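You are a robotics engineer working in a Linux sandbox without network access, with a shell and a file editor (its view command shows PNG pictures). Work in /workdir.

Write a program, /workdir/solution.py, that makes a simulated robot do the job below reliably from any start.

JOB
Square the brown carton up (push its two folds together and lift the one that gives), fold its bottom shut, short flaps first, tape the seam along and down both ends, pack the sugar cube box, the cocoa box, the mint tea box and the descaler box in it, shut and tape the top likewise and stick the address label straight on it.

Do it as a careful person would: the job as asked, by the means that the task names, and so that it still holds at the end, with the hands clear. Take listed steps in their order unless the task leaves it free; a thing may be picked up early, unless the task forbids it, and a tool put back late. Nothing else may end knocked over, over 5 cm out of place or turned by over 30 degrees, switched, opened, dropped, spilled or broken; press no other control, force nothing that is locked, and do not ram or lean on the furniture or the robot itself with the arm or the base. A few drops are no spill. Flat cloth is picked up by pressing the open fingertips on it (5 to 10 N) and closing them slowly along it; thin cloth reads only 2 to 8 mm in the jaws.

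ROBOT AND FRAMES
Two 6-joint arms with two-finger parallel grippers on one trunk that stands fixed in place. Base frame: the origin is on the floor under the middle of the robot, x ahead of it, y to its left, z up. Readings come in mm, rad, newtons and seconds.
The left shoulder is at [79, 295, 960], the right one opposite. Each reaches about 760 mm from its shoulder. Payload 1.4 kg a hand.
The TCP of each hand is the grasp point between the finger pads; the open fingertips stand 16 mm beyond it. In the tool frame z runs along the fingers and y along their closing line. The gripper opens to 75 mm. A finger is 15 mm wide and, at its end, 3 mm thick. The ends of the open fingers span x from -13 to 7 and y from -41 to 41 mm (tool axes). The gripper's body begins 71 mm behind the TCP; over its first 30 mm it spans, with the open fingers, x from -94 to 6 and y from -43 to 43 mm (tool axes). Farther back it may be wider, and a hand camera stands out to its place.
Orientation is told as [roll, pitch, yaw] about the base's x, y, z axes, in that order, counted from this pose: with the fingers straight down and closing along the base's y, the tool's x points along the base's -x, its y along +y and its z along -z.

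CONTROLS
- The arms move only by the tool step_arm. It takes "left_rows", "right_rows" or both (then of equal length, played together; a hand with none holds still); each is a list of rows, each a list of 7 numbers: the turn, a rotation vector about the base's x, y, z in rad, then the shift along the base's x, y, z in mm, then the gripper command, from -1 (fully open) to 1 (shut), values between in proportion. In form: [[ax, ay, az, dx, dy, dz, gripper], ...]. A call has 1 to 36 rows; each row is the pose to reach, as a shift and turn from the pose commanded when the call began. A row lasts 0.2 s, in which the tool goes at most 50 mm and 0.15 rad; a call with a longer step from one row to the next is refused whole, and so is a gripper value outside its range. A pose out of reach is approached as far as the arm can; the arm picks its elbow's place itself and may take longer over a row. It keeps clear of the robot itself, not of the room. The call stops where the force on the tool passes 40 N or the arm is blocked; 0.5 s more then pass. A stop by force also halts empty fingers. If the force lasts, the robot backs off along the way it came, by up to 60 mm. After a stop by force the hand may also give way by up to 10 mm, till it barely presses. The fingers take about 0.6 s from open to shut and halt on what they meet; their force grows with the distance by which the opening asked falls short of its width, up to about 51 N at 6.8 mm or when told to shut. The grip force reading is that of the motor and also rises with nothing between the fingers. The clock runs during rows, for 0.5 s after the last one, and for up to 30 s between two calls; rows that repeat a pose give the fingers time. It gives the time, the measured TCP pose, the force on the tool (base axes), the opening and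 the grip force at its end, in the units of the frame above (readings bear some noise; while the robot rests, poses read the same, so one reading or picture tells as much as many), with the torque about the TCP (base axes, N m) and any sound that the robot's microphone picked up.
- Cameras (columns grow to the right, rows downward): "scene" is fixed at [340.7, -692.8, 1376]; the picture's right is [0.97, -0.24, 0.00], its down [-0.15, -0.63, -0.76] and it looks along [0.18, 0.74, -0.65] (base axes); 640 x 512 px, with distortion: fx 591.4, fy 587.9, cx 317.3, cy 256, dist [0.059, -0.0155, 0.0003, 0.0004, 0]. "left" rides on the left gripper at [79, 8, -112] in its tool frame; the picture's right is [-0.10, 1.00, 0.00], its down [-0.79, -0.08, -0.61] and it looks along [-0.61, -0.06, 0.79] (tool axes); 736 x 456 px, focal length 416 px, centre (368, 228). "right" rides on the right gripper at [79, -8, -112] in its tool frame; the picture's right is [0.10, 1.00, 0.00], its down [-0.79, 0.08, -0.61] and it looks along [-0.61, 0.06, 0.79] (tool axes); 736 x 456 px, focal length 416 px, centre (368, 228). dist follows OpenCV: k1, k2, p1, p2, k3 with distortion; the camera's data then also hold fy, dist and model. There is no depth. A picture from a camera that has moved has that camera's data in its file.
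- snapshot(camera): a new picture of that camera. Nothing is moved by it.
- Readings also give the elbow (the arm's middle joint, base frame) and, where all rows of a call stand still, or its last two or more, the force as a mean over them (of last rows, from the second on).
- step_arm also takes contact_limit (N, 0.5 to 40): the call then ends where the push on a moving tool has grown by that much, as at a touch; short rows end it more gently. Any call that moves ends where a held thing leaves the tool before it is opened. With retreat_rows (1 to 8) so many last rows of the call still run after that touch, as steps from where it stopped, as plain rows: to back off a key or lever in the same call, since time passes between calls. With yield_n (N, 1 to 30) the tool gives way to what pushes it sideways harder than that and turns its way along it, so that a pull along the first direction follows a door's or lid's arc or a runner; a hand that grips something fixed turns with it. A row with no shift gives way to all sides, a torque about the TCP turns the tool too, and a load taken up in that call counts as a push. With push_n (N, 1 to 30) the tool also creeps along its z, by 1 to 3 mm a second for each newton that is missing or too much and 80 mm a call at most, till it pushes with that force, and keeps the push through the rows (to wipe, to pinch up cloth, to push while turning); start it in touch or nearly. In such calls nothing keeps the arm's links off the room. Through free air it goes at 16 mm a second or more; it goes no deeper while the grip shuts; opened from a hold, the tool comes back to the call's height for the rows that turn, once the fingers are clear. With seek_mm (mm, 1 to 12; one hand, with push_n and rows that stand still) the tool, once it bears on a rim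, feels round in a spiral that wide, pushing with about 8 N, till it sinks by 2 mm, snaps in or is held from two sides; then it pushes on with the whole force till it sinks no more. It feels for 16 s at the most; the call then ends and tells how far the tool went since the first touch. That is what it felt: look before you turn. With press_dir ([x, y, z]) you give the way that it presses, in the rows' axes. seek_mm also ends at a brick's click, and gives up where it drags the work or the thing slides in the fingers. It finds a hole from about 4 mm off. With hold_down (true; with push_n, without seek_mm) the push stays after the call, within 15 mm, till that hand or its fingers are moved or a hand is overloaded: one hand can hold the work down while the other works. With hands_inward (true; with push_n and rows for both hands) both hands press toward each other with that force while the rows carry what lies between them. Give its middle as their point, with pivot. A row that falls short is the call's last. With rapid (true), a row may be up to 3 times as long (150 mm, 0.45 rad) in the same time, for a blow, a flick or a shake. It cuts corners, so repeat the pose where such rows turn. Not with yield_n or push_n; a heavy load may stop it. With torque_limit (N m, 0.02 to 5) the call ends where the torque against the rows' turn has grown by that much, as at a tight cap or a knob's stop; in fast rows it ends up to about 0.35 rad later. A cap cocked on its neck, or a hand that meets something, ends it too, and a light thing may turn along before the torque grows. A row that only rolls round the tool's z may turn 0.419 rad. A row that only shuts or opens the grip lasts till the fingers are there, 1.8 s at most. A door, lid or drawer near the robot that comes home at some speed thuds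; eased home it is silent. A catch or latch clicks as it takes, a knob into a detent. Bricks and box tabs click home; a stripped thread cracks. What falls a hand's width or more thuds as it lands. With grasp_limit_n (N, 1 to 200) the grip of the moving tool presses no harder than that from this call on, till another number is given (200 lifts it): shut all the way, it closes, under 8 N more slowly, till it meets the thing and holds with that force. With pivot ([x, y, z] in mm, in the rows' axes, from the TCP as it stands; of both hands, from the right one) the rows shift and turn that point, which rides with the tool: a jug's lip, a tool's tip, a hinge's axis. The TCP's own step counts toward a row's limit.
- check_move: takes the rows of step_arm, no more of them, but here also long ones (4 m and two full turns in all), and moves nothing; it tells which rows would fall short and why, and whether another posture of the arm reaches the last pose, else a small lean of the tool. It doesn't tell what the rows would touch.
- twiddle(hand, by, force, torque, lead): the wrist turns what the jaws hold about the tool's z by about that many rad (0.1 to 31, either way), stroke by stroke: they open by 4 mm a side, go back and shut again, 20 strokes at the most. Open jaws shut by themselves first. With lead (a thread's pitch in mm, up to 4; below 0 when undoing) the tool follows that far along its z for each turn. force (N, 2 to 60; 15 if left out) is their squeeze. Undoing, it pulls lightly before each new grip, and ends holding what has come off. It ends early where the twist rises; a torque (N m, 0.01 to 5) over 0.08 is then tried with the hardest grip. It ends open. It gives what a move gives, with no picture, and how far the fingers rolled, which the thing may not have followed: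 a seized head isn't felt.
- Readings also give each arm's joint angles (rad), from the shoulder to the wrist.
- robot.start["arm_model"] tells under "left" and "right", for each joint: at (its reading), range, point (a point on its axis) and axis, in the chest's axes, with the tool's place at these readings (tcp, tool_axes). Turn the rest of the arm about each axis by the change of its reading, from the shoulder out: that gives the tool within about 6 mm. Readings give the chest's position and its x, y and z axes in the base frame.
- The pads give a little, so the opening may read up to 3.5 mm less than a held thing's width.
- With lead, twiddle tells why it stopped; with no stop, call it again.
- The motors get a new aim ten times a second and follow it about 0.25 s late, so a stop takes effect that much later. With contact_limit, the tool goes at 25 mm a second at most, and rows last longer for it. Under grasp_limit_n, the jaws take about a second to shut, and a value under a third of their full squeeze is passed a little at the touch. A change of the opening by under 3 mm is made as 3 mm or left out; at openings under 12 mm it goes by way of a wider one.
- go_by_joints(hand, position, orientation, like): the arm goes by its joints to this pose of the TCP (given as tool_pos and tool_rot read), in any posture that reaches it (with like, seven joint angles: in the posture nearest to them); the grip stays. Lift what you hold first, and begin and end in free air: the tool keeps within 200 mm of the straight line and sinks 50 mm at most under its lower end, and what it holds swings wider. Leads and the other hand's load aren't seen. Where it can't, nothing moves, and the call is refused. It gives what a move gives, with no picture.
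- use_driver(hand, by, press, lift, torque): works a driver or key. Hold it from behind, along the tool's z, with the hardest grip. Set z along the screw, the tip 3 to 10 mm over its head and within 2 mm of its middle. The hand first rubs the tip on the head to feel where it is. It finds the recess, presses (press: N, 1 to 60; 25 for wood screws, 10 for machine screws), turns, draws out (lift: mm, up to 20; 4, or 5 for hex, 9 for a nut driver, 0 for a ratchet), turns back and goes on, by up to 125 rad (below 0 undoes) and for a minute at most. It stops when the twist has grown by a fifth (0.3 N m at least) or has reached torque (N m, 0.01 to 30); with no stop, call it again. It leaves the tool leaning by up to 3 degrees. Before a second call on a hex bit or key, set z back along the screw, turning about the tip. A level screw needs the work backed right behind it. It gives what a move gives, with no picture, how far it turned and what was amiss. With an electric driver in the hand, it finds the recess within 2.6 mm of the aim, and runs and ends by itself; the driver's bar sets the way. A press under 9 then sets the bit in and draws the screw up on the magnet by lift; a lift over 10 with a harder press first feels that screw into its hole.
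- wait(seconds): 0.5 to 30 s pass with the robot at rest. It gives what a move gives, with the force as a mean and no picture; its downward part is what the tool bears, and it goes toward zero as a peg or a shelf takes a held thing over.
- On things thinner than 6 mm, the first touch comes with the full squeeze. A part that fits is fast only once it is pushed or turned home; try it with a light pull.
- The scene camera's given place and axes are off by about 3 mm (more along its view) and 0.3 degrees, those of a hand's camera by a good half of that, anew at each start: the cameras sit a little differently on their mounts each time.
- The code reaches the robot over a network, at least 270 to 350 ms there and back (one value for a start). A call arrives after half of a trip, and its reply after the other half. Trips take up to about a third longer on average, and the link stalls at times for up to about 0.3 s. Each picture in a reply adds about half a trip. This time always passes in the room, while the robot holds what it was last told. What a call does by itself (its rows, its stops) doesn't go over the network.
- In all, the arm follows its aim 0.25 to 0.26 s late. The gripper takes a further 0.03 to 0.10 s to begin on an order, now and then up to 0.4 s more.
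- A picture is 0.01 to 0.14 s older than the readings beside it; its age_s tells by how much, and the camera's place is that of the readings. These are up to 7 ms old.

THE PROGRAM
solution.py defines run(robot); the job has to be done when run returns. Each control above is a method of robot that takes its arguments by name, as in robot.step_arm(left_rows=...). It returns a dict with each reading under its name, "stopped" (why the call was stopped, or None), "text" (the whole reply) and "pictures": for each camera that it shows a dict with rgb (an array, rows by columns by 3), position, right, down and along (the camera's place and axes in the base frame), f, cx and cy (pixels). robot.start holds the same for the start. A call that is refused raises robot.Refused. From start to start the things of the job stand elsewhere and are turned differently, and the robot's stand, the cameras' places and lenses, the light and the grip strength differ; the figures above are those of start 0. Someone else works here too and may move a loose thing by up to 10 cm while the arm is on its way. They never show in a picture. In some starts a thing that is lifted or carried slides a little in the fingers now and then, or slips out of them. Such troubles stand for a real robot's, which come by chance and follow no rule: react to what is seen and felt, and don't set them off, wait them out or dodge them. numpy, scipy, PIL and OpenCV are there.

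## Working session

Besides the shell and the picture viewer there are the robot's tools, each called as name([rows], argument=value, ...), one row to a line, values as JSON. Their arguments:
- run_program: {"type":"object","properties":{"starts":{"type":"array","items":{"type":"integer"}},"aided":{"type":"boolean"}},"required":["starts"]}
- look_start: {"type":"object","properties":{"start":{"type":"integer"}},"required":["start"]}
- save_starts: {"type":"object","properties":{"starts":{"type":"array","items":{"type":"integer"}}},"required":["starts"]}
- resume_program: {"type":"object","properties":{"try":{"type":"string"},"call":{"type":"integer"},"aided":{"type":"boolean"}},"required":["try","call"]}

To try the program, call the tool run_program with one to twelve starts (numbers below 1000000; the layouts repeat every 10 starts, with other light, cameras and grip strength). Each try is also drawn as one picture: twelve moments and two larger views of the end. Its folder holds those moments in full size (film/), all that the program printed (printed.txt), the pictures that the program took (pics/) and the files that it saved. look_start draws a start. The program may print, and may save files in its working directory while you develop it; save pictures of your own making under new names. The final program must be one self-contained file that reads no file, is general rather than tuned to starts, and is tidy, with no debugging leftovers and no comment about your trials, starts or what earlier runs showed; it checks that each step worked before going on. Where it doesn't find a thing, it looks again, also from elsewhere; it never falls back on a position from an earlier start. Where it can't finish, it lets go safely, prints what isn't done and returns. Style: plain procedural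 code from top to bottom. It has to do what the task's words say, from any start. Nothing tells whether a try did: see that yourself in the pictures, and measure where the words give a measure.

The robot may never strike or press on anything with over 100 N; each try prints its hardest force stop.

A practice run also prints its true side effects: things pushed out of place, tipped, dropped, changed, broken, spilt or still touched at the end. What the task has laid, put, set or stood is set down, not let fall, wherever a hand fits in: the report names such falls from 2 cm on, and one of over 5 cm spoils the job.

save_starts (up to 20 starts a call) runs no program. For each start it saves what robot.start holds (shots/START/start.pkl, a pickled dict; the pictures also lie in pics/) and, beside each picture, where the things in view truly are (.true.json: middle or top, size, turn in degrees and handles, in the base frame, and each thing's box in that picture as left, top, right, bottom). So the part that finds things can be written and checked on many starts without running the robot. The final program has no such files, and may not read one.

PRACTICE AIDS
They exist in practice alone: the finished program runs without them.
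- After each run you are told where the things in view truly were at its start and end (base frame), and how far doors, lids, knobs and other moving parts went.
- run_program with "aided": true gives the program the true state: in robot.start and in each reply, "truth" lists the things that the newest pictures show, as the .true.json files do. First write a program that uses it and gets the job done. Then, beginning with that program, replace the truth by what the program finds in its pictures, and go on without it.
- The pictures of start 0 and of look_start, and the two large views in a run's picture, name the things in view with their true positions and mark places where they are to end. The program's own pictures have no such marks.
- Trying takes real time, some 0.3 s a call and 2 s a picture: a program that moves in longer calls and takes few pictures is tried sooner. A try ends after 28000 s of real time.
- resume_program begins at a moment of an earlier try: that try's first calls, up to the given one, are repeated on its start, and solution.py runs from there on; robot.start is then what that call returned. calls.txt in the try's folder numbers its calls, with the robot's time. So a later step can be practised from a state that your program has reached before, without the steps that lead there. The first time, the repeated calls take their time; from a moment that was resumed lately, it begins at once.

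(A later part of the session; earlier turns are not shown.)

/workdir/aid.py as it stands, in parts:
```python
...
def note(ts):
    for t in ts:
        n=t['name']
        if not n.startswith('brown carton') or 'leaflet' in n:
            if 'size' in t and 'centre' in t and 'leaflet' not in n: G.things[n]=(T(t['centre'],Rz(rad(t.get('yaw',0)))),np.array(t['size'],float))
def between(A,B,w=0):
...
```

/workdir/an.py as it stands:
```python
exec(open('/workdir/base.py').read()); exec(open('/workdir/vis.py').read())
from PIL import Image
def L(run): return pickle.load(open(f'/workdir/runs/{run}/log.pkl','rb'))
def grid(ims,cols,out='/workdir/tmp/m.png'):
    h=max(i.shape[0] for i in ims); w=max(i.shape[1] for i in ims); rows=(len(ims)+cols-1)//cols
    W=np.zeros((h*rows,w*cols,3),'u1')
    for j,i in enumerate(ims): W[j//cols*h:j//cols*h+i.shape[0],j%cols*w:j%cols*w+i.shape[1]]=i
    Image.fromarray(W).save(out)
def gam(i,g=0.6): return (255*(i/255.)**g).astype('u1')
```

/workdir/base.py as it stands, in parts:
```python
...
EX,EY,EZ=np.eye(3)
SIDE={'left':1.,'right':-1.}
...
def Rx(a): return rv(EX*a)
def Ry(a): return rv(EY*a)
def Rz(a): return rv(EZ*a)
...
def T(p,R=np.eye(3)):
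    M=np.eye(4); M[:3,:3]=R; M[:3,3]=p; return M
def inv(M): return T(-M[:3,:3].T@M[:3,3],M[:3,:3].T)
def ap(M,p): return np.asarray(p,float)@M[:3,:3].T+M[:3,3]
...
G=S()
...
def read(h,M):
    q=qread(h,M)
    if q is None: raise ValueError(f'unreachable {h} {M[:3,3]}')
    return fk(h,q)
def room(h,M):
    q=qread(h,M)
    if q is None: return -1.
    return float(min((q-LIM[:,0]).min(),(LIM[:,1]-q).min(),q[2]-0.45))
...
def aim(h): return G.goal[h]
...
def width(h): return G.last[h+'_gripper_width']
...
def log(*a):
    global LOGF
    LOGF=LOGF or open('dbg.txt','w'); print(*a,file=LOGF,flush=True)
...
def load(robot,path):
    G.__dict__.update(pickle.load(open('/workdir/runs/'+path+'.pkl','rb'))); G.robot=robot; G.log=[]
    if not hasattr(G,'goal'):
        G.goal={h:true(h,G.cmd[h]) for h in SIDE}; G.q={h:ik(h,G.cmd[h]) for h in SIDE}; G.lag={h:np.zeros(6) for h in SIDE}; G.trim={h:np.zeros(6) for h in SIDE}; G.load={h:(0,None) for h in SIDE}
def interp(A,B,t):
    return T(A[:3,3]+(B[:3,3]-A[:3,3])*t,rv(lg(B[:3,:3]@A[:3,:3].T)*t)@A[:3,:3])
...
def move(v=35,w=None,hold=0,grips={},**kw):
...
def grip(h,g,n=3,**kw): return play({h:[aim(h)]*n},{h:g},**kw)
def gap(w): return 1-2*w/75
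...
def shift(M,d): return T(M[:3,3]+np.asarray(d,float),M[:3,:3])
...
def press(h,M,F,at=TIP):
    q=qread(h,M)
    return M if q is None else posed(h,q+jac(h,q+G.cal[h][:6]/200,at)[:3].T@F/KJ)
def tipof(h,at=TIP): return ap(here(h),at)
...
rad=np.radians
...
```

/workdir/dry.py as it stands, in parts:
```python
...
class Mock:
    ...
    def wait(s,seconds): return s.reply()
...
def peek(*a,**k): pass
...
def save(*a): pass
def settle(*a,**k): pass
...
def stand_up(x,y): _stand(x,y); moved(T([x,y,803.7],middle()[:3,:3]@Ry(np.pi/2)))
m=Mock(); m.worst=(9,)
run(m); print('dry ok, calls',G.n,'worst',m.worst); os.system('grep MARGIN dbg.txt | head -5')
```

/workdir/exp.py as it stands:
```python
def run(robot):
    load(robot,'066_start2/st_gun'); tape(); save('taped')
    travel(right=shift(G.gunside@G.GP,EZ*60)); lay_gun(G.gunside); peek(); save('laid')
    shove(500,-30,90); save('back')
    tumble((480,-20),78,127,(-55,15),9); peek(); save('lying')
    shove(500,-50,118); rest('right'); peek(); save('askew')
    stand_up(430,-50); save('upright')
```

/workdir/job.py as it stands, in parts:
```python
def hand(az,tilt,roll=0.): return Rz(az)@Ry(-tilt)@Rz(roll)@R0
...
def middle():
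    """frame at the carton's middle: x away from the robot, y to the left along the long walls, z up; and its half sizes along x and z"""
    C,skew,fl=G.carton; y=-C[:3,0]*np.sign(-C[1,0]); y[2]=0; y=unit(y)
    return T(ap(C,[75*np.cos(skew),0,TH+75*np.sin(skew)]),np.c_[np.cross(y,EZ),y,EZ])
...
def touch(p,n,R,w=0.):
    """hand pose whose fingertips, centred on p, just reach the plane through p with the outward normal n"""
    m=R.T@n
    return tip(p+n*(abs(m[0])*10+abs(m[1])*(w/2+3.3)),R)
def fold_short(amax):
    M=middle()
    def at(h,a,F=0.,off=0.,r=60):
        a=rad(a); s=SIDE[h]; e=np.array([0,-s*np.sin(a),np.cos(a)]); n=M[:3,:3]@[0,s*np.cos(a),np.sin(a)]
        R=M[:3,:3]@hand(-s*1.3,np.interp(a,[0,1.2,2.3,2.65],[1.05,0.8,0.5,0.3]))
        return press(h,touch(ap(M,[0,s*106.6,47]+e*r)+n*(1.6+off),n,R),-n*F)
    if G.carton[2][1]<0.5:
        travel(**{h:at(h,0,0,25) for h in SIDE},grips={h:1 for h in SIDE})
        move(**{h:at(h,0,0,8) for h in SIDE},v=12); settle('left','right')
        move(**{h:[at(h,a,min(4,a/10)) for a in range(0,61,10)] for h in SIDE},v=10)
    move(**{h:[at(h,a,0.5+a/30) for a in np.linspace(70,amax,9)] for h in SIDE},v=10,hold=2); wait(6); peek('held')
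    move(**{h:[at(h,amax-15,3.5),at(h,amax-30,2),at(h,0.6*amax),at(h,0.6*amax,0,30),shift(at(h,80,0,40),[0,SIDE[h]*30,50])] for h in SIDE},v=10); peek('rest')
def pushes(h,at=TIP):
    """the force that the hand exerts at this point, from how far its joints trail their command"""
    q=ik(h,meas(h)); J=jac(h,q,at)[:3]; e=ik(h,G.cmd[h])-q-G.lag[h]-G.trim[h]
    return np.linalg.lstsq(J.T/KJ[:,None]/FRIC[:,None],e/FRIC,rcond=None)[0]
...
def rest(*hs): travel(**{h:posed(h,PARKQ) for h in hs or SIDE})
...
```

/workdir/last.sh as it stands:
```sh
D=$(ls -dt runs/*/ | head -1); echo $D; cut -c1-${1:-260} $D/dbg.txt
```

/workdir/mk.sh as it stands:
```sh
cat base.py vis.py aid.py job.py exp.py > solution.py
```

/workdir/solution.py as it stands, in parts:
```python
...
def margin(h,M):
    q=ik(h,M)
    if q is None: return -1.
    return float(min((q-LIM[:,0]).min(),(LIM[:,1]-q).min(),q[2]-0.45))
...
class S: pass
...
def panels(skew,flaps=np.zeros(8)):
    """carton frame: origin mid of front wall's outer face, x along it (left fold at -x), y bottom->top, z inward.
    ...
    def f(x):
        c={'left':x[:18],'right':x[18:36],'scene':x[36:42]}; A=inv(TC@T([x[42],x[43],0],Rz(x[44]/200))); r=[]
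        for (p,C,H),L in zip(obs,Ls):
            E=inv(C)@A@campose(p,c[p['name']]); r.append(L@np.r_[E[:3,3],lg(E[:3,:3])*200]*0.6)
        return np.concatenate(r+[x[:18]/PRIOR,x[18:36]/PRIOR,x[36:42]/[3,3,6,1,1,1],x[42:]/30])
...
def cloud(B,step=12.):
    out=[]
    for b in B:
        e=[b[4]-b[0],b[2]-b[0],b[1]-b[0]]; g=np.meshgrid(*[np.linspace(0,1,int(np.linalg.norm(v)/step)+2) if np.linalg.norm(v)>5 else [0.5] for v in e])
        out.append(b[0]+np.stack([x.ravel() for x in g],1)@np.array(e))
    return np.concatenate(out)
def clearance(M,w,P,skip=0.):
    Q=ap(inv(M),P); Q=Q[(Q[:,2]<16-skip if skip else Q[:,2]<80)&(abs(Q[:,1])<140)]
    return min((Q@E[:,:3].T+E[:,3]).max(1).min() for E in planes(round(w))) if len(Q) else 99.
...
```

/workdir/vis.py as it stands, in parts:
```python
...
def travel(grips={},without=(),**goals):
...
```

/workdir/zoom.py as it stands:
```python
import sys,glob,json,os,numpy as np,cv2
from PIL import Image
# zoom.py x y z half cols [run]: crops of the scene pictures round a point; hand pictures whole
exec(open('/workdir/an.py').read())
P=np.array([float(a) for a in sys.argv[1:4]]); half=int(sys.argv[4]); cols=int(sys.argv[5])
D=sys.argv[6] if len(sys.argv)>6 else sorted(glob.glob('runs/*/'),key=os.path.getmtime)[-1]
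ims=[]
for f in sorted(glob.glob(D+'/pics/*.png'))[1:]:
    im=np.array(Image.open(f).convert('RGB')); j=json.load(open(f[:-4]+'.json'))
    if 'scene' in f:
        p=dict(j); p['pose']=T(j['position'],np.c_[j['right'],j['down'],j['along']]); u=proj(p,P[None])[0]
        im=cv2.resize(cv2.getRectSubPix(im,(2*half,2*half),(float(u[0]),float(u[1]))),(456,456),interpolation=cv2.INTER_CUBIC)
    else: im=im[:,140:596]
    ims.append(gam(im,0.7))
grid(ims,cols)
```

```bash
cd /workdir; python3 - <<'E'
s=open('job.py').read()
a=s.index('def fold_short'); b=s.index('def pushes')
s=s[:a]+'''def splay():
    M=middle()
    def at(h,a,F=0.,off=0.,r=55):
        a=rad(a); s=SIDE[h]; e=np.array([0,s*np.sin(a),np.cos(a)]); n=M[:3,:3]@[0,-s*np.cos(a),np.sin(a)]
        R=M[:3,:3]@Rx(s*np.interp(a,[0,1,2],[0.12,0,-0.3]))@hand(0,lean[h])
        return press(h,touch(ap(M,[0,s*106.6,47]+e*r)+n*(1.6+off),n,R),-n*F)
    lean={}
    for h in SIDE:
        for lean[h] in np.arange(0.1,0.8,0.05):
            if room(h,at(h,0,0,16,100))>0.15: break
    log('splay',lean)
    travel(**{h:at(h,0,0,16,100) for h in SIDE},grips={h:1 for h in SIDE}); settle('left','right')
    move(**{h:[at(h,0,0,14),at(h,0,0,4)] for h in SIDE},v=10)
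    move(**{h:[at(h,a,min(4,a/14)) for a in range(0,111,10)] for h in SIDE},v=10,hold=2); wait(5); peek('held')
    move(**{h:[at(h,90,2.5),at(h,70,0.5),at(h,55),at(h,50,0,25)] for h in SIDE},v=10); peek('rest')
def fold_short(amax,hold):
    M=middle(); a0=max(-G.carton[2][[1,3,5,7]].min(),0)
    def at(h,a,F=0.,off=0.,r=60):
        a=rad(a); s=SIDE[h]; e=np.array([0,-s*np.sin(a),np.cos(a)]); n=M[:3,:3]@[0,s*np.cos(a),np.sin(a)]
        R=M[:3,:3]@hand(-s*1.3,np.interp(a,[0,1.2,2.3,2.65],[1.05,0.8,0.5,0.3]))
        return press(h,touch(ap(M,[0,s*106.6,47]+e*r)+n*(1.6+off),n,R),-n*F)
    way={h:[at(h,0,0,25+76*np.sin(a0),76*np.cos(a0)-18),at(h,0,0,8+76*np.sin(a0),76*np.cos(a0)-18)] for h in SIDE}
    travel(**{h:way[h][0] for h in SIDE},grips={h:1 for h in SIDE})
    move(**{h:way[h][1] for h in SIDE},v=12); settle('left','right')
    if a0>0.2: move(**{h:[at(h,0,1,26*np.sin(a0),40),at(h,0,2,8,56)] for h in SIDE},v=10)
    move(**{h:[at(h,a,min(4,a/10+3*a0)) for a in range(0,61,10)] for h in SIDE},v=10)
    move(**{h:[at(h,a,0.5+a/30+a0) for a in np.linspace(70,amax,9)] for h in SIDE},v=10,hold=2); wait(hold); peek('held')
    move(**{h:[at(h,amax-15,3.5),at(h,amax-30,2),at(h,0.6*amax),at(h,0.6*amax,0,30),shift(at(h,80,0,40),[0,SIDE[h]*30,50])] for h in SIDE},v=10); peek('rest')
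'''+s[b:]
s+='''SLOTS={'mint tea box':(31,-48,0.38),'descaler box':(-31,-48,0.38),'cocoa box':(31,48,0.),'sugar cube box':(-31,48,0.)}
def pack(name):
    x,y,tilt=SLOTS[name]; B,size=G.things[name]; M=middle(); lean=0.24*np.sign(x)
    grasp=T([-6 if tilt else 6,0,size[2]/2-3],hand(0,tilt)); P=B@grasp
    travel(left=shift(P,EZ*45),grips={'left':gap(min(75,size[1]+20))}); settle('left')
    move(left=P,v=8); settle('left'); grip('left',1,5,grasp_limit_n=25); log('box width',width('left'))
    G.things.pop(name); G.bulk['left']=np.c_[ap(inv(grasp),[(u*(size[0]/2-20),v*8,0) for u in(-1,0,1) for v in(-1,1)]),[26]*6]
    move(left=shift(P,EZ*55),v=12)
    def at(x,y,z,lean): return M@T([x,y,z+size[2]/2+size[1]/2*abs(np.sin(lean))],Rz(-np.pi/2)@Rx(lean))@grasp
    travel(left=at(0,110,108,0)); peek('over')
    move(left=[at(0,0.6*y,70,0),at(x*0.9,y,15,lean)],v=12); settle('left'); peek('in')
    move(left=[at(x,y,0,lean),at(x,y,-45,lean)],v=6); move(left=press('left',aim('left'),-EZ*0.5),v=5,hold=1); peek('down'); say('box')
    G.bulk['left']=None; grip('left',gap(size[1]+9),4,grasp_limit_n=200)
    move(left=[at(x,y,-15,lean),at(x*0.8,y,10,lean),at(0,0.6*y,60,0),at(0,90,85,0)],v=12); peek('out'); say('box')
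'''
open('job.py','w').write(s)
s=open('aid.py').read()
s=s.replace("if 'size' in t and 'centre' in t and 'leaflet' not in n:","if 'size' in t and 'centre' in t and 'leaflet' not in n and (n in G.things or 'box' not in n and t['centre'][2]<830):")
open('aid.py','w').write(s)
open('exp.py','w').write('''def run(robot):
    load(robot,'067_start2/st_upright'); splay(); rest('right'); peek(); save('splayed')
    for n in SLOTS: pack(n); save(n[:4])
''')
s=open('dry.py').read()
s=s.replace("m=Mock()","""_splay=splay
def splay(): _splay(); G.carton[2][[5,7]]=-1.05
def say(*a): pass
m=Mock()""")
open('dry.py','w').write(s)
E
sh mk.sh; python3 dry.py;  grep -E "travel.*lack [1-9]|shove|MARGIN|tumble|splay" tmp/dry/dbg.txt; python3 -c "
import pickle;d=pickle.load(open('runs/067_start2/st_upright.pkl','rb'));print({k:(v[0][:3,3],v[1]) for k,v in d['things'].items()})"
```

```text
splay {'left': np.float64(0.5000000000000001), 'right': np.float64(0.20000000000000004)}
MARGIN left -1.0 None
{'sugar cube box': (array([360., 244., 768.]), array([88., 52., 36.])), 'cocoa box': (array([360., 344., 770.]), array([90., 50., 40.])), 'mint tea box': (array([485., 244., 770.]), array([75., 54., 40.])), 'descaler box': (array([485., 344., 765.]), array([80., 46., 30.])), 'address label': (array([614., 269., 825.]), array([ 76., 114.,   0.])), 'label feeder': (array([640., 269., 787.]), array([120., 118.,  75.])), 'red tape gun': (array([ 506., -361.,  779.]), array([307., 125.,  58.])), 'kit crate': (array([460., 601., 792.]), array([290., 220.,  85.]))}Traceback (most recent call last):
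  File "/workdir/dry.py", line 35, in <module>
    run(m); print('dry ok, calls',G.n,'worst',m.worst); os.system('grep MARGIN dbg.txt | head -5')
    ~~~^^^
  File "<string>", line 754, in run
  File "<string>", line 748, in pack
  File "<string>", line 148, in move
  File "<string>", line 117, in play
  File "<string>", line 107, in command
ValueError: unreachable left [403.4  -1.3 923.4]
```

```bash
cd /workdir; python3 - <<'E'
s=open('job.py').read()
s=s.replace("""    def at(x,y,z,lean): return M@T([x,y,z+size[2]/2+size[1]/2*abs(np.sin(lean))],Rz(-np.pi/2)@Rx(lean))@grasp
""","""    def at(x,y,z,lean):
        pitch=max(0,np.interp(z,[-15,15,70],[0,0.2,0.4])-tilt)
        return M@T([x,y,z+size[2]/2+size[1]/2*abs(np.sin(lean))],Rz(-np.pi/2)@Rx(lean)@Ry(-pitch))@grasp
""").replace("(31,48,0.)","(31,48,0.06)").replace("(-31,48,0.)","(-31,48,0.06)").replace("-6 if tilt else 6","6*np.sign(y)").replace("at(x,y,0,lean),at(x,y,-45,lean)","at(x,y,-12,lean),at(x,y,-45,lean)")
open('job.py','w').write(s)
E
sh mk.sh; python3 dry.py;  grep -E "travel.*lack [1-9]|shove|MARGIN|tumble|splay" tmp/dry/dbg.txt
```

```text
dry ok, calls 364 worst (0.1556847980951388, 'right', 318, array([ 0.4,  0.7,  0.9,  1.4,  1.7, -0.1]))
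splay {'left': np.float64(0.5000000000000001), 'right': np.float64(0.20000000000000004)}
```

resume_program(try="067_start2", call=317, aided=true)

```text
start 2: the program ran to its end; ended at 971 s after 89 calls; force stops 0; side effects: refill cocoa was dropped, not set down; cocoa box was let fall 17 cm into its place; picture: runs/068_start2/film.png
truly, at the start (base frame, mm): brown carton middle [455.0, 44.0, 752.0], turned -90.0 degrees; sugar cube box middle [360.0, 244.0, 768.0], turned 0.0 degrees; brown carton inside top [410.0, 44.0, 828.0], turned -90.0 degrees; cocoa box middle [360.0, 344.0, 770.0], turned 0.0 degrees; mint tea box middle [485.0, 244.0, 770.0], turned 0.0 degrees; descaler box middle [485.0, 344.0, 765.0], turned 0.0 degrees; address label middle [614.0, 269.0, 825.0], turned -90.0 degrees; brown carton front bottom flap middle [366.0, 44.0, 752.0], turned to 0.0 degrees (shut 90.0, open 0.0); brown carton left bottom flap middle [370.0, 74.0, 758.0], turned to 0.0 degrees (shut 90.0, open 0.0); brown carton back bottom flap middle [366.0, -106.0, 761.0], turned to 0.0 degrees (shut 90.0, open 0.0); brown carton right bottom flap middle [370.0, -136.0, 754.0], turned to -0.0 degrees (shut 90.0, open 0.0); brown carton left wall middle [455.0, 74.0, 758.0], turned to 2.0 degrees (shut 90.0, open 0.0); brown carton back wall middle [455.0, -106.0, 761.0], turned to 178.0 degrees (shut 90.0, open 0.0); brown carton right wall middle [455.0, -136.0, 754.0], turned to 2.0 degrees (shut 90.0, open 0.0); brown carton left top flap middle [540.0, 74.0, 758.0], turned to 0.0 degrees (shut 90.0, open 0.0); brown carton front top flap middle [544.0, 44.0, 752.0], turned to 0.0 degrees (shut 90.0, open 0.0)
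truly, at the end (base frame, mm): brown carton middle [454.0, 47.0, 802.0], turned -68.0 degrees; sugar cube box middle [363.0, -4.0, 803.0], turned -65.0 degrees; brown carton inside top [383.0, 17.0, 758.0], turned -68.0 degrees; cocoa box middle [325.0, 161.0, 770.0], turned -18.0 degrees; mint tea box middle [416.0, 27.0, 777.0], turned -69.0 degrees; descaler box middle [360.0, -23.0, 771.0], turned -70.0 degrees; address label middle [614.0, 269.0, 825.0], turned -90.0 degrees; brown carton left top flap middle [360.0, 79.0, 848.0], turned to 92.3 degrees (shut 90.0, open 0.0); brown carton front top flap middle [454.0, 47.0, 891.0], turned to 0.1 degrees (shut 90.0, open 0.0); brown carton back top flap middle [315.0, -18.0, 891.0], turned to 0.5 degrees (shut 90.0, open 0.0); brown carton left wall middle [343.0, 113.0, 802.0], turned to 87.4 degrees (shut 90.0, open 0.0); brown carton back wall middle [315.0, -18.0, 802.0], turned to 92.6 degrees (shut 90.0, open 0.0); brown carton left bottom flap middle [360.0, 79.0, 755.0], turned to 89.7 degrees (shut 90.0, open 0.0); brown carton front bottom flap middle [419.0, 32.0, 752.0], turned to 90.0 degrees (shut 90.0, open 0.0); brown carton back bottom flap middle [350.0, -3.0, 752.0], turned to 90.0 degrees (shut 90.0, open 0.0); brown carton right wall middle [425.0, -84.0, 802.0], turned to 87.4 degrees (shut 90.0, open 0.0)
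truly, parts that move: brown carton front bottom flap turns from 90 (shut) to 0 (open) degrees: 0 at the start, 0 to 90.4 on the way, 90 at the end; brown carton left bottom flap turns from 90 (shut) to 0 (open) degrees: 0 at the start, 0 to 96.7 on the way, 89.7 at the end; brown carton back bottom flap turns from 90 (shut) to 0 (open) degrees: 0 at the start, 0 to 90.5 on the way, 90 at the end; brown carton right bottom flap turns from 90 (shut) to 0 (open) degrees: -0 at the start, -0 to 97 on the way, 89.7 at the end; brown carton left wall turns from 90 (shut) to 0 (open) degrees: 2 at the start, 2 to 87.4 on the way, 87.4 at the end; brown carton back wall turns from 90 (shut) to 0 (open) degrees: 178 at the start, 92.6 to 178 on the way, 92.6 at the end; brown carton right wall turns from 90 (shut) to 0 (open) degrees: 2 at the start, 2 to 87.4 on the way, 87.4 at the end; brown carton left top flap turns from 90 (shut) to 0 (open) degrees: 0 at the start, -46.9 to 155.4 on the way, 92.3 at the end
SAVED splayed call 328
SAVED mint call 345
SAVED desc call 368
SAVED coco call 387
SAVED suga call 406
```

```bash
cd /workdir; sh last.sh 260 | grep -E "TRUE|corner|stop|lack [1-9]|MARGIN|leant|   at|heard|short|width" | sed 's/u \[.*skew//'
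```

```text
   TRUE held mid [428.  -51.2 802.2]  87 flaps [  90.   95.   90.   95.    0. -107.    1.  -47.] 9 0.7
   TRUE rest mid [404.1 -10.3 802.3]  87 flaps [ 90.  95.  90.  95.   0. -63.   1. -25.] 12 0.7
   TRUE  mid [404.  -10.2 802.3]  87 flaps [ 90.  95.  90.  95.   0. -63.   1. -25.] 10 0.7
box width 52.2
   TRUE over mid [404.1 -10.2 802.3]  87 flaps [ 90.  95.  90.  95.   0. -63.   1. -27.] 10 0.7
   TRUE in mid [425.1 -55.8 802.3]  87 flaps [ 90.  95.  90.  95.   0. -63.   1. -25.] 10 0.6
   TRUE down mid [423.5 -52.6 808.2]  87 flaps [ 90.  93.  90.  94.   0. -63.   1. -25.] 10 0.6
   TRUE cocoa box=[360.0, 344.0, 770.0],y0.0,t0 | descaler box=[485.0, 344.0, 765.0],y0.0,t0 | mint tea box=[453.0, -45.0, 799.0],y-61.0,t16 | sugar cube box=[360.0, 244.0, 768.0],y0.0,t0
#343 t=846.9 L [450.  -39.8 812.5] e=[ 4.6 -5.4 14.6] r=[-1.1 -1.5  0.1] F=[-1.6  2.1  0.5] w=63.3/0.1; ["left hand out of reach, approached as far as the arm can: row 1 (row 1: the arm can't take that pose from this posture; short by 0.0 mm and 0.052 rad)"]
   TRUE out mid [415.1 -37.  802.4]  87 flaps [ 90.  92.  90.  90.   0. -63.   1. -25.] 10 0.7
   TRUE cocoa box=[360.0, 344.0, 770.0],y0.0,t0 | descaler box=[485.0, 344.0, 765.0],y0.0,t0 | mint tea box=[445.0, -25.0, 779.0],y-62.0,t2 | sugar cube box=[360.0, 244.0, 768.0],y0.0,t0
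box width 45.6
   TRUE over mid [415.2 -36.9 802.4]  87 flaps [ 90.  92.  90.  90.   0. -63.   1. -26.] 10 0.9
   TRUE in mid [414.  -34.9 806.9]  87 flaps [ 90.  90.  90.  90.   0. -62.   1.  28.] 10 0.7
   TRUE down mid [417.9 -42.  802.2]  87 flaps [ 90.  90.  90.  90.   0. -62.   1.  56.] 10 0.5
   TRUE cocoa box=[360.0, 344.0, 770.0],y0.0,t0 | descaler box=[401.0, -83.0, 786.0],y-63.0,t19 | mint tea box=[446.0, -26.0, 777.0],y-62.0,t0 | sugar cube box=[360.0, 244.0, 768.0],y0.0,t0
   TRUE out mid [400.4 -19.1 802.2]  87 flaps [ 90.  90.  90.  90.   0. -62.   1.  20.] 10 0.6
   TRUE cocoa box=[360.0, 344.0, 770.0],y0.0,t0 | descaler box=[378.0, -55.0, 771.0],y-66.0,t4 | mint tea box=[430.0, -4.0, 777.0],y-66.0,t0 | sugar cube box=[360.0, 244.0, 768.0],y0.0,t0
box width 49.8
   TRUE over mid [399.8 -17.7 802.2]  87 flaps [ 90.  90.  90.  90.   0. -62.   1.  29.] 10 0.9
   TRUE in mid [412.3 -23.8 802.2]  87 flaps [ 90.  90.  90.  90.   0. -62.   1. 111.] 10 0.7
   TRUE down mid [412.3 -23.8 802.2]  87 flaps [ 90.  90.  90.  90.   0. -62.   1. 125.] 10 0.7
   TRUE cocoa box=[412.0, 33.0, 844.0],y-52.0,t40 | descaler box=[388.0, -58.0, 771.0],y-70.0,t4 | mint tea box=[443.0, -11.0, 776.0],y-70.0,t0 | sugar cube box=[360.0, 244.0, 768.0],y0.0,t0
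   TRUE out mid [392.7   1.9 802.2]  87 flaps [ 90.  90.  90.  90.   0. -62.   1.  78.] 10 0.7
   TRUE cocoa box=[366.0, 66.0, 930.0],y-64.0,t21 | descaler box=[369.0, -33.0, 771.0],y-69.0,t4 | mint tea box=[424.0, 14.0, 777.0],y-68.0,t0 | sugar cube box=[360.0, 244.0, 768.0],y0.0,t0
#388 t=938.3 L [365.4 253.  823.6] e=[-0.6  9.  -4.4] r=[3.3 0.5 0.7] F=[-4.4  0.9  0.9] w=72.0/0.0; ['heard: thud']
box width 51.9
   TRUE over mid [392.7   1.9 802.2]  87 flaps [ 90.  90.  90.  90.   0. -62.   1.  78.] 10 0.7
   TRUE in mid [392.5   2.2 802.3]  87 flaps [ 90.  90.  90.  90.   0. -62.   0. 142.] 10 0.6
   TRUE down mid [387.6   9.4 802.2]  87 flaps [ 90.  90.  90.  90.   0. -62.   0. 155.] 11 0.7
   TRUE cocoa box=[327.0, 156.0, 770.0],y-20.0,t0 | descaler box=[364.0, -26.0, 771.0],y-68.0,t4 | mint tea box=[419.0, 22.0, 777.0],y-67.0,t0
#404 t=966.3 L [355.5  22.  817.4] e=[ 4.5 -8.  22.7] r=[-2.3 -1.9  0.1] F=[ 1.3 -1.4  0.3] w=60.9/0.1; ["left hand out of reach, approached as far as the arm can: row 1 (row 1: the arm can't take that pose from this posture; short by 0.0 mm and 0.052 rad)"]
   TRUE out mid [384.4  14.6 802.2]  87 flaps [ 90.  90.  90.  90.   0. -62.   0.  92.] 10 0.6
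   TRUE cocoa box=[325.0, 161.0, 770.0],y-18.0,t0 | descaler box=[360.0, -23.0, 771.0],y-70.0,t4 | mint tea box=[416.0, 27.0, 777.0],y-69.0,t0 | sugar cube box=[363.0, -4.0, 803.0],y-65.0,t4
```

```bash
cd /workdir; sh last.sh 260 | head -12 | cut -c1-260; python3 zoom.py 420 -30 880 130 3 runs/068_start2; python3 -c "
from PIL import Image
i=Image.open('tmp/m.png'); i.crop((0,0,1368,912)).save('tmp/m.png')"
```

```text
runs/068_start2/
splay {'left': np.float64(0.5000000000000001), 'right': np.float64(0.20000000000000004)}
travel left 1 lack 0
travel right 0 lack 0
   settled 1 ('left', array([-0.9, -0. , -1.1])) ('right', array([-0.3,  0.4,  0.5]))
#321 t=794.4 L [376.2  33.1 913.6] e=[ 0.5  0.7 -3.1] r=[0.5 0.1 0.2] F=[ 4.  -5.6  0.7] w=0.0/41.4; R [ 463.7 -139.1  915.2] e=[ 1.1 -1.  -3.9] r=[-0.3  0.2 -0.2] F=[8.  4.9 2.5] w=0.0/41.8; 
#322 t=800.2 L [369.1  62.6 875.4] e=[ 30.6 -31.9  34.6] r=[-8.1 -7.5  0.3] F=[ 3.5 -4.3  5.2] w=0.0/41.1; R [ 491.  -194.8  849.1] e=[ 6.8  1.4 12.4] r=[ 1.2 -1.6 -0.3] F=[-4.3  0.3  4.3] w=0.0/41.8; 
   TRUE held mid [428.  -51.2 802.2] u [ 42.9 -90.3   0.1] w [ -0.1   0.1 100. ] skew 87 flaps [  90.   95.   90.   95.    0. -107.    1.  -47.] 9 0.7
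#325 t=809.8 L [363.5  61.7 922.6] e=[1.8 0.5 0.7] r=[-0.5 -0.4  0.2] F=[-2.   3.9 -2.6] w=0.0/41.5; R [ 478.  -169.6  918.5] e=[ 0.8 -1.4 -4.3] r=[-0.1  0.5 -0.1] F=[-4.3 -2.4 -3.2] w=0.0/41.3; 
   TRUE rest mid [404.1 -10.3 802.3] u [ 44.7 -89.4   0. ] w [ -0.1  -0.  100. ] skew 87 flaps [ 90.  95.  90.  95.   0. -63.   1. -25.] 12 0.7
travel right 0 lack 0
   TRUE  mid [404.  -10.2 802.3] u [ 44.7 -89.5   0.1] w [ -0.2   0.  100. ] skew 87 flaps [ 90.  95.  90.  95.   0. -63.   1. -25.] 10 0.7
```

View /workdir/tmp/m.png

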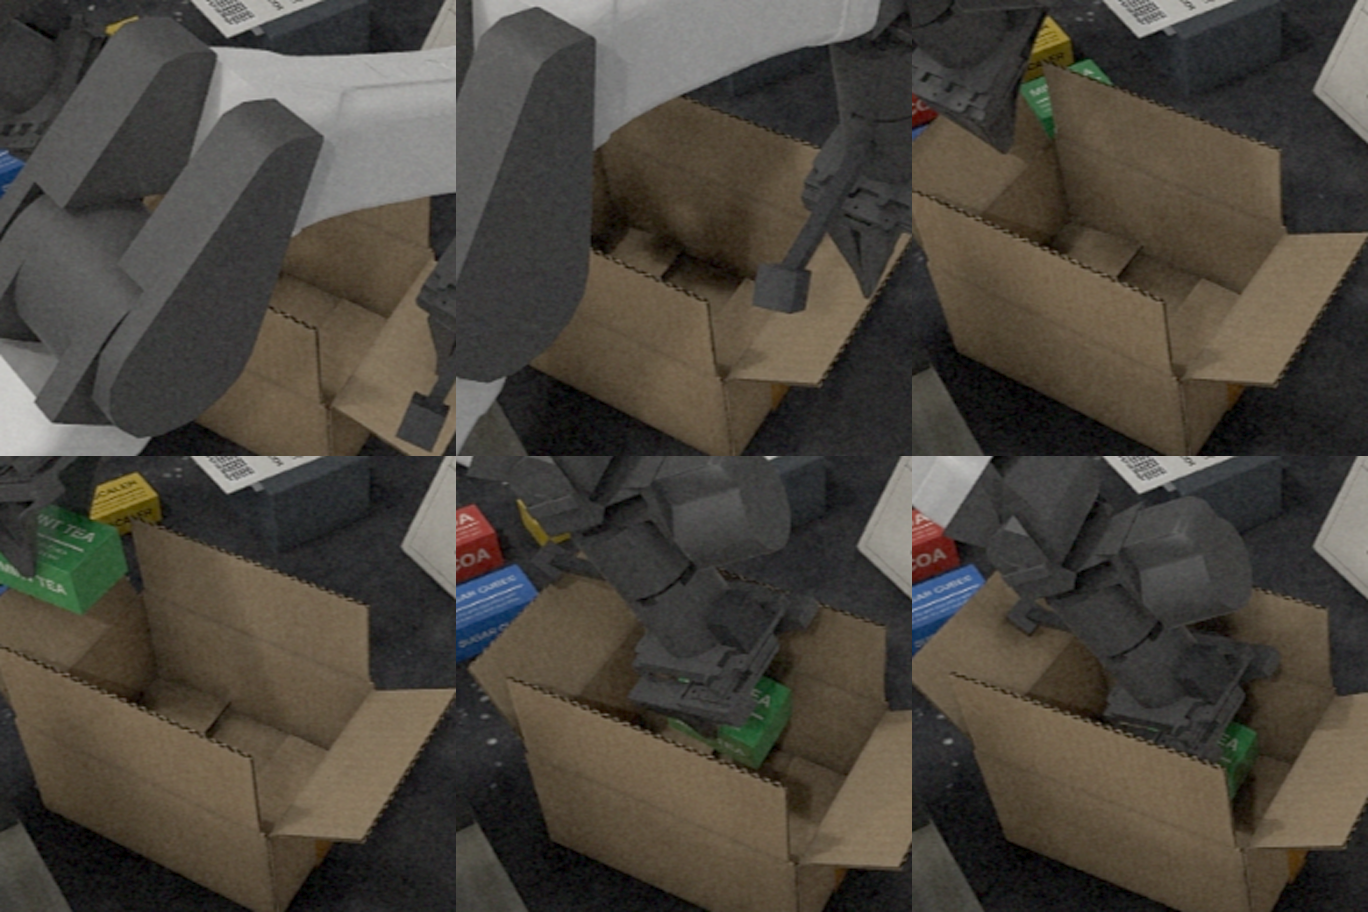

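```bash
cd /workdir; python3 - <<'E'
s=open('job.py').read()
s=s.replace("def at(h,a,F=0.,off=0.,r=55):\n        a=rad(a); s=SIDE[h]; e=np.array([0,s*np.sin(a)","def at(h,a,F=0.,off=0.,r=64):\n        a=rad(a); s=SIDE[h]; e=np.array([0,s*np.sin(a)")
s=s.replace("""    move(**{h:[at(h,a,min(4,a/14)) for a in range(0,111,10)] for h in SIDE},v=10,hold=2); wait(5); peek('held')
""","""    for A in ((0,10,20),(30,40),(50,60),(70,80),(90,100),(110,120)):
        move(**{h:[at(h,a,np.interp(a,[0,30,120],[0,3.2,4.8])) for a in A] for h in SIDE},v=10,hold=1,quiet=True); peek(); log(A,[(round(np.degrees(np.arctan2(p[1],p[2]))),round(np.hypot(p[1],p[2]))) for p in [ap(inv(middle()),tipof(h))*[1,SIDE[h],1]-[0,106.6,47] for h in SIDE]])
    wait(5); peek('held')
""").replace("[at(h,90,2.5),at(h,70,0.5),at(h,55),at(h,50,0,25)]","[at(h,100,2.8),at(h,85,1.2),at(h,70),at(h,60,0,25)]")
open('job.py','w').write(s)
open('exp.py','w').write('''def run(robot):
    load(robot,'067_start2/st_upright'); splay(); rest('right'); peek(); save('splayed')
''')
E
sh mk.sh; python3 dry.py
```

```text
dry ok, calls 329 worst (0.1556847980951388, 'right', 318, array([ 0.4,  0.7,  0.9,  1.4,  1.7, -0.1]))
```

resume_program(try="067_start2", call=317, aided=true)

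```text
start 2: the program ran to its end; ended at 825 s after 24 calls; force stops 0; side effects: none; picture: runs/069_start2/film.png
truly, at the start (base frame, mm): brown carton middle [455.0, 44.0, 752.0], turned -90.0 degrees; sugar cube box middle [360.0, 244.0, 768.0], turned 0.0 degrees; brown carton inside top [410.0, 44.0, 828.0], turned -90.0 degrees; cocoa box middle [360.0, 344.0, 770.0], turned 0.0 degrees; mint tea box middle [485.0, 244.0, 770.0], turned 0.0 degrees; descaler box middle [485.0, 344.0, 765.0], turned 0.0 degrees; address label middle [614.0, 269.0, 825.0], turned -90.0 degrees; brown carton front bottom flap middle [366.0, 44.0, 752.0], turned to 0.0 degrees (shut 90.0, open 0.0); brown carton left bottom flap middle [370.0, 74.0, 758.0], turned to 0.0 degrees (shut 90.0, open 0.0); brown carton back bottom flap middle [366.0, -106.0, 761.0], turned to 0.0 degrees (shut 90.0, open 0.0); brown carton right bottom flap middle [370.0, -136.0, 754.0], turned to -0.0 degrees (shut 90.0, open 0.0); brown carton left wall middle [455.0, 74.0, 758.0], turned to 2.0 degrees (shut 90.0, open 0.0); brown carton back wall middle [455.0, -106.0, 761.0], turned to 178.0 degrees (shut 90.0, open 0.0); brown carton right wall middle [455.0, -136.0, 754.0], turned to 2.0 degrees (shut 90.0, open 0.0); brown carton left top flap middle [540.0, 74.0, 758.0], turned to 0.0 degrees (shut 90.0, open 0.0); brown carton front top flap middle [544.0, 44.0, 752.0], turned to 0.0 degrees (shut 90.0, open 0.0)
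truly, at the end (base frame, mm): brown carton middle [496.0, -15.0, 802.0], turned -65.0 degrees; sugar cube box middle [360.0, 244.0, 768.0], turned 0.0 degrees; cocoa box middle [360.0, 344.0, 770.0], turned 0.0 degrees; mint tea box middle [485.0, 244.0, 770.0], turned 0.0 degrees; descaler box middle [485.0, 344.0, 765.0], turned 0.0 degrees; address label middle [614.0, 269.0, 825.0], turned -90.0 degrees; brown carton left top flap middle [365.0, 77.0, 862.0], turned to -71.1 degrees (shut 90.0, open 0.0); brown carton left wall middle [382.0, 45.0, 802.0], turned to 87.4 degrees (shut 90.0, open 0.0); brown carton back top flap middle [360.0, -87.0, 891.0], turned to 0.6 degrees (shut 90.0, open 0.0); brown carton front top flap middle [496.0, -15.0, 891.0], turned to 0.1 degrees (shut 90.0, open 0.0); brown carton left bottom flap middle [400.0, 12.0, 759.0], turned to 95.3 degrees (shut 90.0, open 0.0); brown carton back wall middle [360.0, -87.0, 802.0], turned to 92.6 degrees (shut 90.0, open 0.0); brown carton front bottom flap middle [461.0, -32.0, 752.0], turned to 90.1 degrees (shut 90.0, open 0.0); brown carton right bottom flap middle [456.0, -114.0, 759.0], turned to 95.3 degrees (shut 90.0, open 0.0); brown carton right wall middle [474.0, -148.0, 802.0], turned to 87.4 degrees (shut 90.0, open 0.0); brown carton right top flap middle [491.0, -180.0, 859.0], turned to -74.3 degrees (shut 90.0, open 0.0)
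truly, parts that move: brown carton front bottom flap turns from 90 (shut) to 0 (open) degrees: 0 at the start, 0 to 90.2 on the way, 90.1 at the end; brown carton left bottom flap turns from 90 (shut) to 0 (open) degrees: 0 at the start, 0 to 95.4 on the way, 95.3 at the end; brown carton back bottom flap turns from 90 (shut) to 0 (open) degrees: 0 at the start, 0 to 0 on the way, 0 at the end; brown carton right bottom flap turns from 90 (shut) to 0 (open) degrees: -0 at the start, -0 to 95.6 on the way, 95.3 at the end; brown carton left wall turns from 90 (shut) to 0 (open) degrees: 2 at the start, 2 to 87.4 on the way, 87.4 at the end; brown carton back wall turns from 90 (shut) to 0 (open) degrees: 178 at the start, 92.6 to 178 on the way, 92.6 at the end; brown carton right wall turns from 90 (shut) to 0 (open) degrees: 2 at the start, 2 to 87.4 on the way, 87.4 at the end; brown carton left top flap turns from 90 (shut) to 0 (open) degrees: 0 at the start, -119.8 to 0 on the way, -71.1 at the end
SAVED splayed call 341
```

```bash
cd /workdir; sh last.sh 260 | sed 's/u \[.*skew//'
```

```text
runs/069_start2/
splay {'left': np.float64(0.5000000000000001), 'right': np.float64(0.20000000000000004)}
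travel left 1 lack 0
travel right 0 lack 0
   settled 2 ('left', array([ 0.8, -0.4, -2.1])) ('right', array([-0. , -0.9, -1.6]))
#323 t=796.4 L [374.8  31.4 925. ] e=[-0.9 -1.  -0.6] r=[ 0.3  0.  -0.3] F=[ 6.5 -9.   2. ] w=0.0/41.5; R [ 462.4 -138.8  922.7] e=[-0.2 -0.6 -5.4] r=[-0.2  0.7 -0.2] F=[ 0.   1.5 -0.7] w=0.0/41.3; 
   TRUE  mid [427.7 -51.1 802.3]  87 flaps [ 90.  95.  90.  95.   0. -11.   1. -11.] 11 0.8
(0, 10, 20) [(11, 63), (9, 58)]
   TRUE  mid [427.8 -51.1 802.2]  87 flaps [ 90.  95.  90.  95.   0. -30.   1. -24.] 11 0.8
(30, 40) [(25, 63), (29, 58)]
   TRUE  mid [427.9 -51.1 802.2]  87 flaps [ 90.  95.  90.  95.   0. -55.   1. -24.] 10 0.8
(50, 60) [(51, 62), (55, 58)]
   TRUE  mid [427.8 -51.1 802.2]  87 flaps [ 90.  95.  90.  95.   0. -80.   1. -76.] 10 0.7
(70, 80) [(72, 62), (80, 59)]
   TRUE  mid [427.9 -51.2 802.2]  87 flaps [  90.   95.   90.   95.    0. -103.    1.  -98.] 10 0.6
(90, 100) [(93, 61), (103, 59)]
   TRUE  mid [427.9 -51.2 802.1]  87 flaps [  90.   95.   90.   95.    0. -125.    1.  -98.] 9 0.6
(110, 120) [(114, 60), (126, 57)]
   TRUE held mid [427.8 -51.2 802.2]  87 flaps [  90.   95.   90.   95.    0. -125.    1.  -98.] 9 0.5
#338 t=820.3 L [354.3  77.1 924.3] e=[ 0.5 -0.7  2.5] r=[-0.2 -0.2 -0.1] F=[-2.   3.2 -1.4] w=0.0/41.6; R [ 486.5 -184.4  919.4] e=[ 1.5  0.2 -2.8] r=[ 0.   0.5 -0.1] F=[9.2 3.2 1.9] w=0.0/41.4; 
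   TRUE rest mid [427.9 -51.2 802.2]  87 flaps [ 90.  95.  90.  95.   0. -74.   1. -71.] 11 0.6
travel right 0 lack 0
   TRUE  mid [427.9 -51.2 802.2]  87 flaps [ 90.  95.  90.  95.   0. -74.   1. -71.] 11 0.6
```

```bash
cd /workdir; cat > exp.py <<'E'
def run(robot):
    load(robot,'069_start2/st_splayed')
    for n in SLOTS: pack(n); save(n[:4])
E
sh mk.sh; python3 dry.py
```

```text
dry ok, calls 381 worst (0.1780275524453902, 'left', 360, array([ 0.7,  1.1,  0.6,  1.1,  1.2, -0.3]))
```

resume_program(try="069_start2", call=341, aided=true)

```text
start 2: the program ran to its end; ended at 976 s after 70 calls; force stops 0; side effects: none; picture: runs/070_start2/film.png
truly, at the start (base frame, mm): brown carton middle [455.0, 44.0, 752.0], turned -90.0 degrees; sugar cube box middle [360.0, 244.0, 768.0], turned 0.0 degrees; brown carton inside top [410.0, 44.0, 828.0], turned -90.0 degrees; cocoa box middle [360.0, 344.0, 770.0], turned 0.0 degrees; mint tea box middle [485.0, 244.0, 770.0], turned 0.0 degrees; descaler box middle [485.0, 344.0, 765.0], turned 0.0 degrees; address label middle [614.0, 269.0, 825.0], turned -90.0 degrees; brown carton front bottom flap middle [366.0, 44.0, 752.0], turned to 0.0 degrees (shut 90.0, open 0.0); brown carton left bottom flap middle [370.0, 74.0, 758.0], turned to 0.0 degrees (shut 90.0, open 0.0); brown carton back bottom flap middle [366.0, -106.0, 761.0], turned to 0.0 degrees (shut 90.0, open 0.0); brown carton right bottom flap middle [370.0, -136.0, 754.0], turned to -0.0 degrees (shut 90.0, open 0.0); brown carton left wall middle [455.0, 74.0, 758.0], turned to 2.0 degrees (shut 90.0, open 0.0); brown carton back wall middle [455.0, -106.0, 761.0], turned to 178.0 degrees (shut 90.0, open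 0.0); brown carton right wall middle [455.0, -136.0, 754.0], turned to 2.0 degrees (shut 90.0, open 0.0); brown carton left top flap middle [540.0, 74.0, 758.0], turned to 0.0 degrees (shut 90.0, open 0.0); brown carton front top flap middle [544.0, 44.0, 752.0], turned to 0.0 degrees (shut 90.0, open 0.0)
truly, at the end (base frame, mm): brown carton middle [495.0, -15.0, 802.0], turned -64.0 degrees; cocoa box middle [439.0, 8.0, 777.0], turned -64.0 degrees; mint tea box middle [480.0, -85.0, 777.0], turned -65.0 degrees; descaler box middle [418.0, -111.0, 772.0], turned -65.0 degrees; address label middle [614.0, 269.0, 825.0], turned -90.0 degrees; brown carton left top flap middle [364.0, 77.0, 862.0], turned to -71.0 degrees (shut 90.0, open 0.0); brown carton front top flap middle [495.0, -15.0, 891.0], turned to 0.1 degrees (shut 90.0, open 0.0); brown carton back top flap middle [360.0, -87.0, 891.0], turned to 0.6 degrees (shut 90.0, open 0.0); brown carton left wall middle [381.0, 45.0, 802.0], turned to 87.4 degrees (shut 90.0, open 0.0); brown carton back wall middle [360.0, -87.0, 802.0], turned to 92.6 degrees (shut 90.0, open 0.0); brown carton right wall middle [474.0, -148.0, 802.0], turned to 87.4 degrees (shut 90.0, open 0.0); brown carton right bottom flap middle [456.0, -114.0, 755.0], turned to 89.8 degrees (shut 90.0, open 0.0); brown carton right top flap middle [491.0, -180.0, 860.0], turned to -74.2 degrees (shut 90.0, open 0.0); label feeder middle [640.0, 269.0, 787.0], turned -90.0 degrees; red tape gun middle [506.0, -361.0, 779.0], turned 58.0 degrees; carton leaflet middle [790.0, -61.0, 883.0], turned -90.0 degrees
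truly, parts that move: brown carton front bottom flap turns from 90 (shut) to 0 (open) degrees: 0 at the start, 0 to 90.2 on the way, 90.1 at the end; brown carton left bottom flap turns from 90 (shut) to 0 (open) degrees: 0 at the start, 0 to 95.4 on the way, 91 at the end; brown carton back bottom flap turns from 90 (shut) to 0 (open) degrees: 0 at the start, 0 to 0 on the way, 0 at the end; brown carton right bottom flap turns from 90 (shut) to 0 (open) degrees: -0 at the start, -0 to 95.6 on the way, 89.8 at the end; brown carton left wall turns from 90 (shut) to 0 (open) degrees: 2 at the start, 2 to 87.4 on the way, 87.4 at the end; brown carton back wall turns from 90 (shut) to 0 (open) degrees: 178 at the start, 92.6 to 178 on the way, 92.6 at the end; brown carton right wall turns from 90 (shut) to 0 (open) degrees: 2 at the start, 2 to 87.4 on the way, 87.4 at the end; brown carton left top flap turns from 90 (shut) to 0 (open) degrees: 0 at the start, -120.1 to 0 on the way, -71 at the end
SAVED mint call 359
SAVED desc call 377
SAVED coco call 395
SAVED suga call 411
```

```bash
cd /workdir; sh last.sh 300 | grep -E "TRUE|stop|lack [1-9]|MARGIN|leant|   at|heard|short|width" | sed 's/u \[.*skew//; s/ box//g; s/[a-z ]*=\[[0-9]*.0, [23]44.0, 7...0\],y0.0,t0//g'
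```

```text
box width 52.2
   TRUE over mid [427.9 -51.2 802.2]  87 flaps [ 90.  95.  90.  95.   0. -74.   1. -71.] 11 0.6
   TRUE in mid [427.9 -51.2 802.2]  87 flaps [ 90.  95.  90.  95.   0. -74.   1. -71.] 11 0.6
   TRUE down mid [428.  -51.2 802.4]  87 flaps [ 90.  95.  90.  95.   0. -74.   1. -71.] 10 0.6
   TRUE | mint tea=[473.0, -87.0, 789.0],y-65.0,t14 |
   TRUE out mid [427.9 -51.2 802.3]  87 flaps [ 90.  94.  90.  95.   0. -74.   1. -71.] 11 0.6
   TRUE | | mint tea=[476.0, -87.0, 781.0],y-64.0,t4 |
box width 45.6
   TRUE over mid [427.9 -51.2 802.3]  87 flaps [ 90.  94.  90.  95.   0. -74.   1. -71.] 11 0.6
   TRUE in mid [428.  -51.2 802.3]  87 flaps [ 90.  94.  90.  95.   0. -74.   1. -71.] 10 0.6
   TRUE down mid [427.9 -51.2 802.3]  87 flaps [ 90.  91.  90.  94.   0. -74.   1. -71.] 11 0.6
   TRUE | descaler=[420.0, -110.0, 788.0],y-64.0,t13 | mint tea=[477.0, -86.0, 778.0],y-63.0,t1 |
   TRUE out mid [427.5 -51.3 802.4]  87 flaps [ 90.  90.  90.  94.   0. -74.   1. -71.] 11 0.7
   TRUE | descaler=[417.0, -112.0, 772.0],y-65.0,t0 | mint tea=[480.0, -85.0, 777.0],y-65.0,t0 |
box width 49.8
   TRUE over mid [427.5 -51.3 802.4]  87 flaps [ 90.  90.  90.  94.   0. -74.   1. -71.] 11 0.7
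   TRUE in mid [427.5 -51.3 802.4]  87 flaps [ 90.  90.  90.  94.   0. -74.   1. -71.] 11 0.7
   TRUE down mid [427.5 -51.3 802.3]  87 flaps [ 90.  90.  90.  94.   0. -74.   1. -71.] 9 0.7
   TRUE cocoa=[433.0, 5.0, 784.0],y-64.0,t14 | descaler=[417.0, -112.0, 772.0],y-65.0,t0 | mint tea=[480.0, -85.0, 777.0],y-65.0,t0 |
   TRUE out mid [427.5 -51.3 802.3]  87 flaps [ 90.  90.  90.  94.   0. -74.   1. -71.] 10 0.7
   TRUE cocoa=[436.0, 6.0, 777.0],y-65.0,t0 | descaler=[418.0, -112.0, 772.0],y-65.0,t0 | mint tea=[480.0, -85.0, 777.0],y-65.0,t0 |
box width 51.9
   TRUE over mid [427.5 -51.3 802.3]  87 flaps [ 90.  90.  90.  94.   0. -74.   1. -71.] 10 0.7
   TRUE in mid [427.5 -51.3 802.3]  87 flaps [ 90.  90.  90.  94.   0. -74.   1. -71.] 10 0.7
   TRUE down mid [427.5 -51.3 802.3]  87 flaps [ 90.  90.  90.  94.   0. -74.   1. -71.] 9 0.7
   TRUE descaler=[418.0, -112.0, 772.0],y-65.0,t0 | mint tea=[480.0, -85.0, 777.0],y-65.0,t0
   TRUE out mid [427.5 -51.2 802.2]  87 flaps [ 90.  90.  90.  94.   0. -74.   1. -71.] 9 0.7
   TRUE cocoa=[439.0, 8.0, 777.0],y-64.0,t0 | descaler=[418.0, -111.0, 772.0],y-65.0,t0 | mint tea=[480.0, -85.0, 777.0],y-65.0,t0
```

```bash
cd /workdir; cat > t.py <<'E'
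exec(open('solution.py').read())
for yaw1 in (0,10,25):
  o=[]
  for xf,yf in ((400,-20),(430,-20),(400,-70),(430,-70)):
      M=T([480,-60,828],Rz(rad(28)))
      def at(t,back=0.):
        a=t*np.pi/2; A=T([480+(xf-480)*t,-60+(yf+60)*t,750+52*np.sin(a)+78.2*np.cos(a)],Rz(rad(28+(yaw1-28)*t))@Ry(a))
        return A@T([-114,-20,76.6],hand(-0.58,np.pi/2,-np.pi/2))@T([0,0,-back])
      m=min(room('left',P) for P in [at(t) for t in np.linspace(0,1,7)]+[at(0,60),at(1,50)])
      M=T([xf,yf,802],Rz(rad(yaw1))); ms=[]
      for x,y,tilt in SLOTS.values():
        grasp=T([6*np.sign(y),0,17],hand(0,tilt)); lean=0.24*np.sign(x)
        def pk(x,y,z,lean):
            pitch=max(0,np.interp(z,[-15,15,70],[0,0.2,0.4])-tilt)
            return M@T([x,y,z+20+26*abs(np.sin(lean))],Rz(-np.pi/2)@Rx(lean)@Ry(-pitch))@grasp
        ms.append(round(min(room('left',P) for P in (pk(0,110,108,0),pk(0,.6*y,70,0),pk(x,y,15,lean),pk(x,y,-15,lean),pk(x,y,-49,lean))),2))
      o.append((round(m,2),ms))
  print(yaw1,o)
E
python3 t.py | sed 's/np.float64//g'
```

```text
0 [(0.26, [0.46, 0.39, 0.46, 0.25]), (-1.0, [0.4, 0.18, 0.39, 0.12]), (-1.0, [0.34, -0.15, 0.45, 0.07]), (-1.0, [-1.0, -1.0, 0.37, -1.0])]
10 [(0.27, [0.57, 0.49, 0.56, 0.31]), (0.19, [0.49, 0.27, 0.51, 0.19]), (0.22, [0.38, 0.07, 0.56, 0.15]), (-1.0, [-0.01, -1.0, 0.47, -1.0])]
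25 [(0.27, [0.65, 0.62, 0.68, 0.41]), (0.27, [0.55, 0.38, 0.61, 0.3]), (0.27, [0.42, 0.24, 0.52, 0.27]), (0.26, [0.1, -1.0, 0.39, -0.03])]
```

```bash
cd /workdir; cat > t.py <<'E'
exec(open('solution.py').read())
C0=T([78.2,0,0],np.c_[[0,-1,0],[0,0,1],[-1,0,0]])
for h in SIDE:
 s=SIDE[h]
 for sg in (-1,1):
  ok=[]
  for tilt in (45,54,62,70,80,90):
    for roll in (0,np.pi):
      L=lambda a,back=0: T([sg*76.6,s*(88+back),50.5]+np.array([-sg*np.sin(a),0,np.cos(a)])*50,Ry(-sg*a)@hand(-s*np.pi/2,rad(tilt),roll))
      P=cloud(ap(C0,panels(np.pi/2,rad([90,90,90,90,0,90,0,90])))[[0,1,2,3,9,11,8 if sg<0 else 10]],6)
      if min(clearance(L(a),3,P,30) for a in (0,0.7,1.43))>2: ok.append((tilt,roll,[L(0,50),L(0),L(0.5),L(1),L(1.43),L(0.8,60)]))
  for z in (876,802):
    for x,y in ((400,-40),(440,-40),(500,-80)):
      o=[]
      for phi in (80,90,100,110,125,145):
        M=T([x,y,z],Rz(rad(phi-90))); m,t,r=max((min(margin(h,M@X) for X in Ls),t,round(r)) for t,r,Ls in ok); o.append('%.2f(%d,%d)'%(m,t,r) if m>0 else '-')
      if set(o)!={'-'}: print(h,'far' if sg>0 else 'near',z,x,*o)
E
python3 t.py | sed 's/np.float64//g'
```

```text
Traceback (most recent call last):
  File "/workdir/t.py", line 16, in <module>
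    M=T([x,y,z],Rz(rad(phi-90))); m,t,r=max((min(margin(h,M@X) for X in Ls),t,round(r)) for t,r,Ls in ok); o.append('%.2f(%d,%d)'%(m,t,r) if m>0 else '-')
                                        ~~~^^^^^^^^^^^^^^^^^^^^^^^^^^^^^^^^^^^^^^^^^^^^^^^^^^^^^^^^^^^^^^
ValueError: max() iterable argument is empty
```

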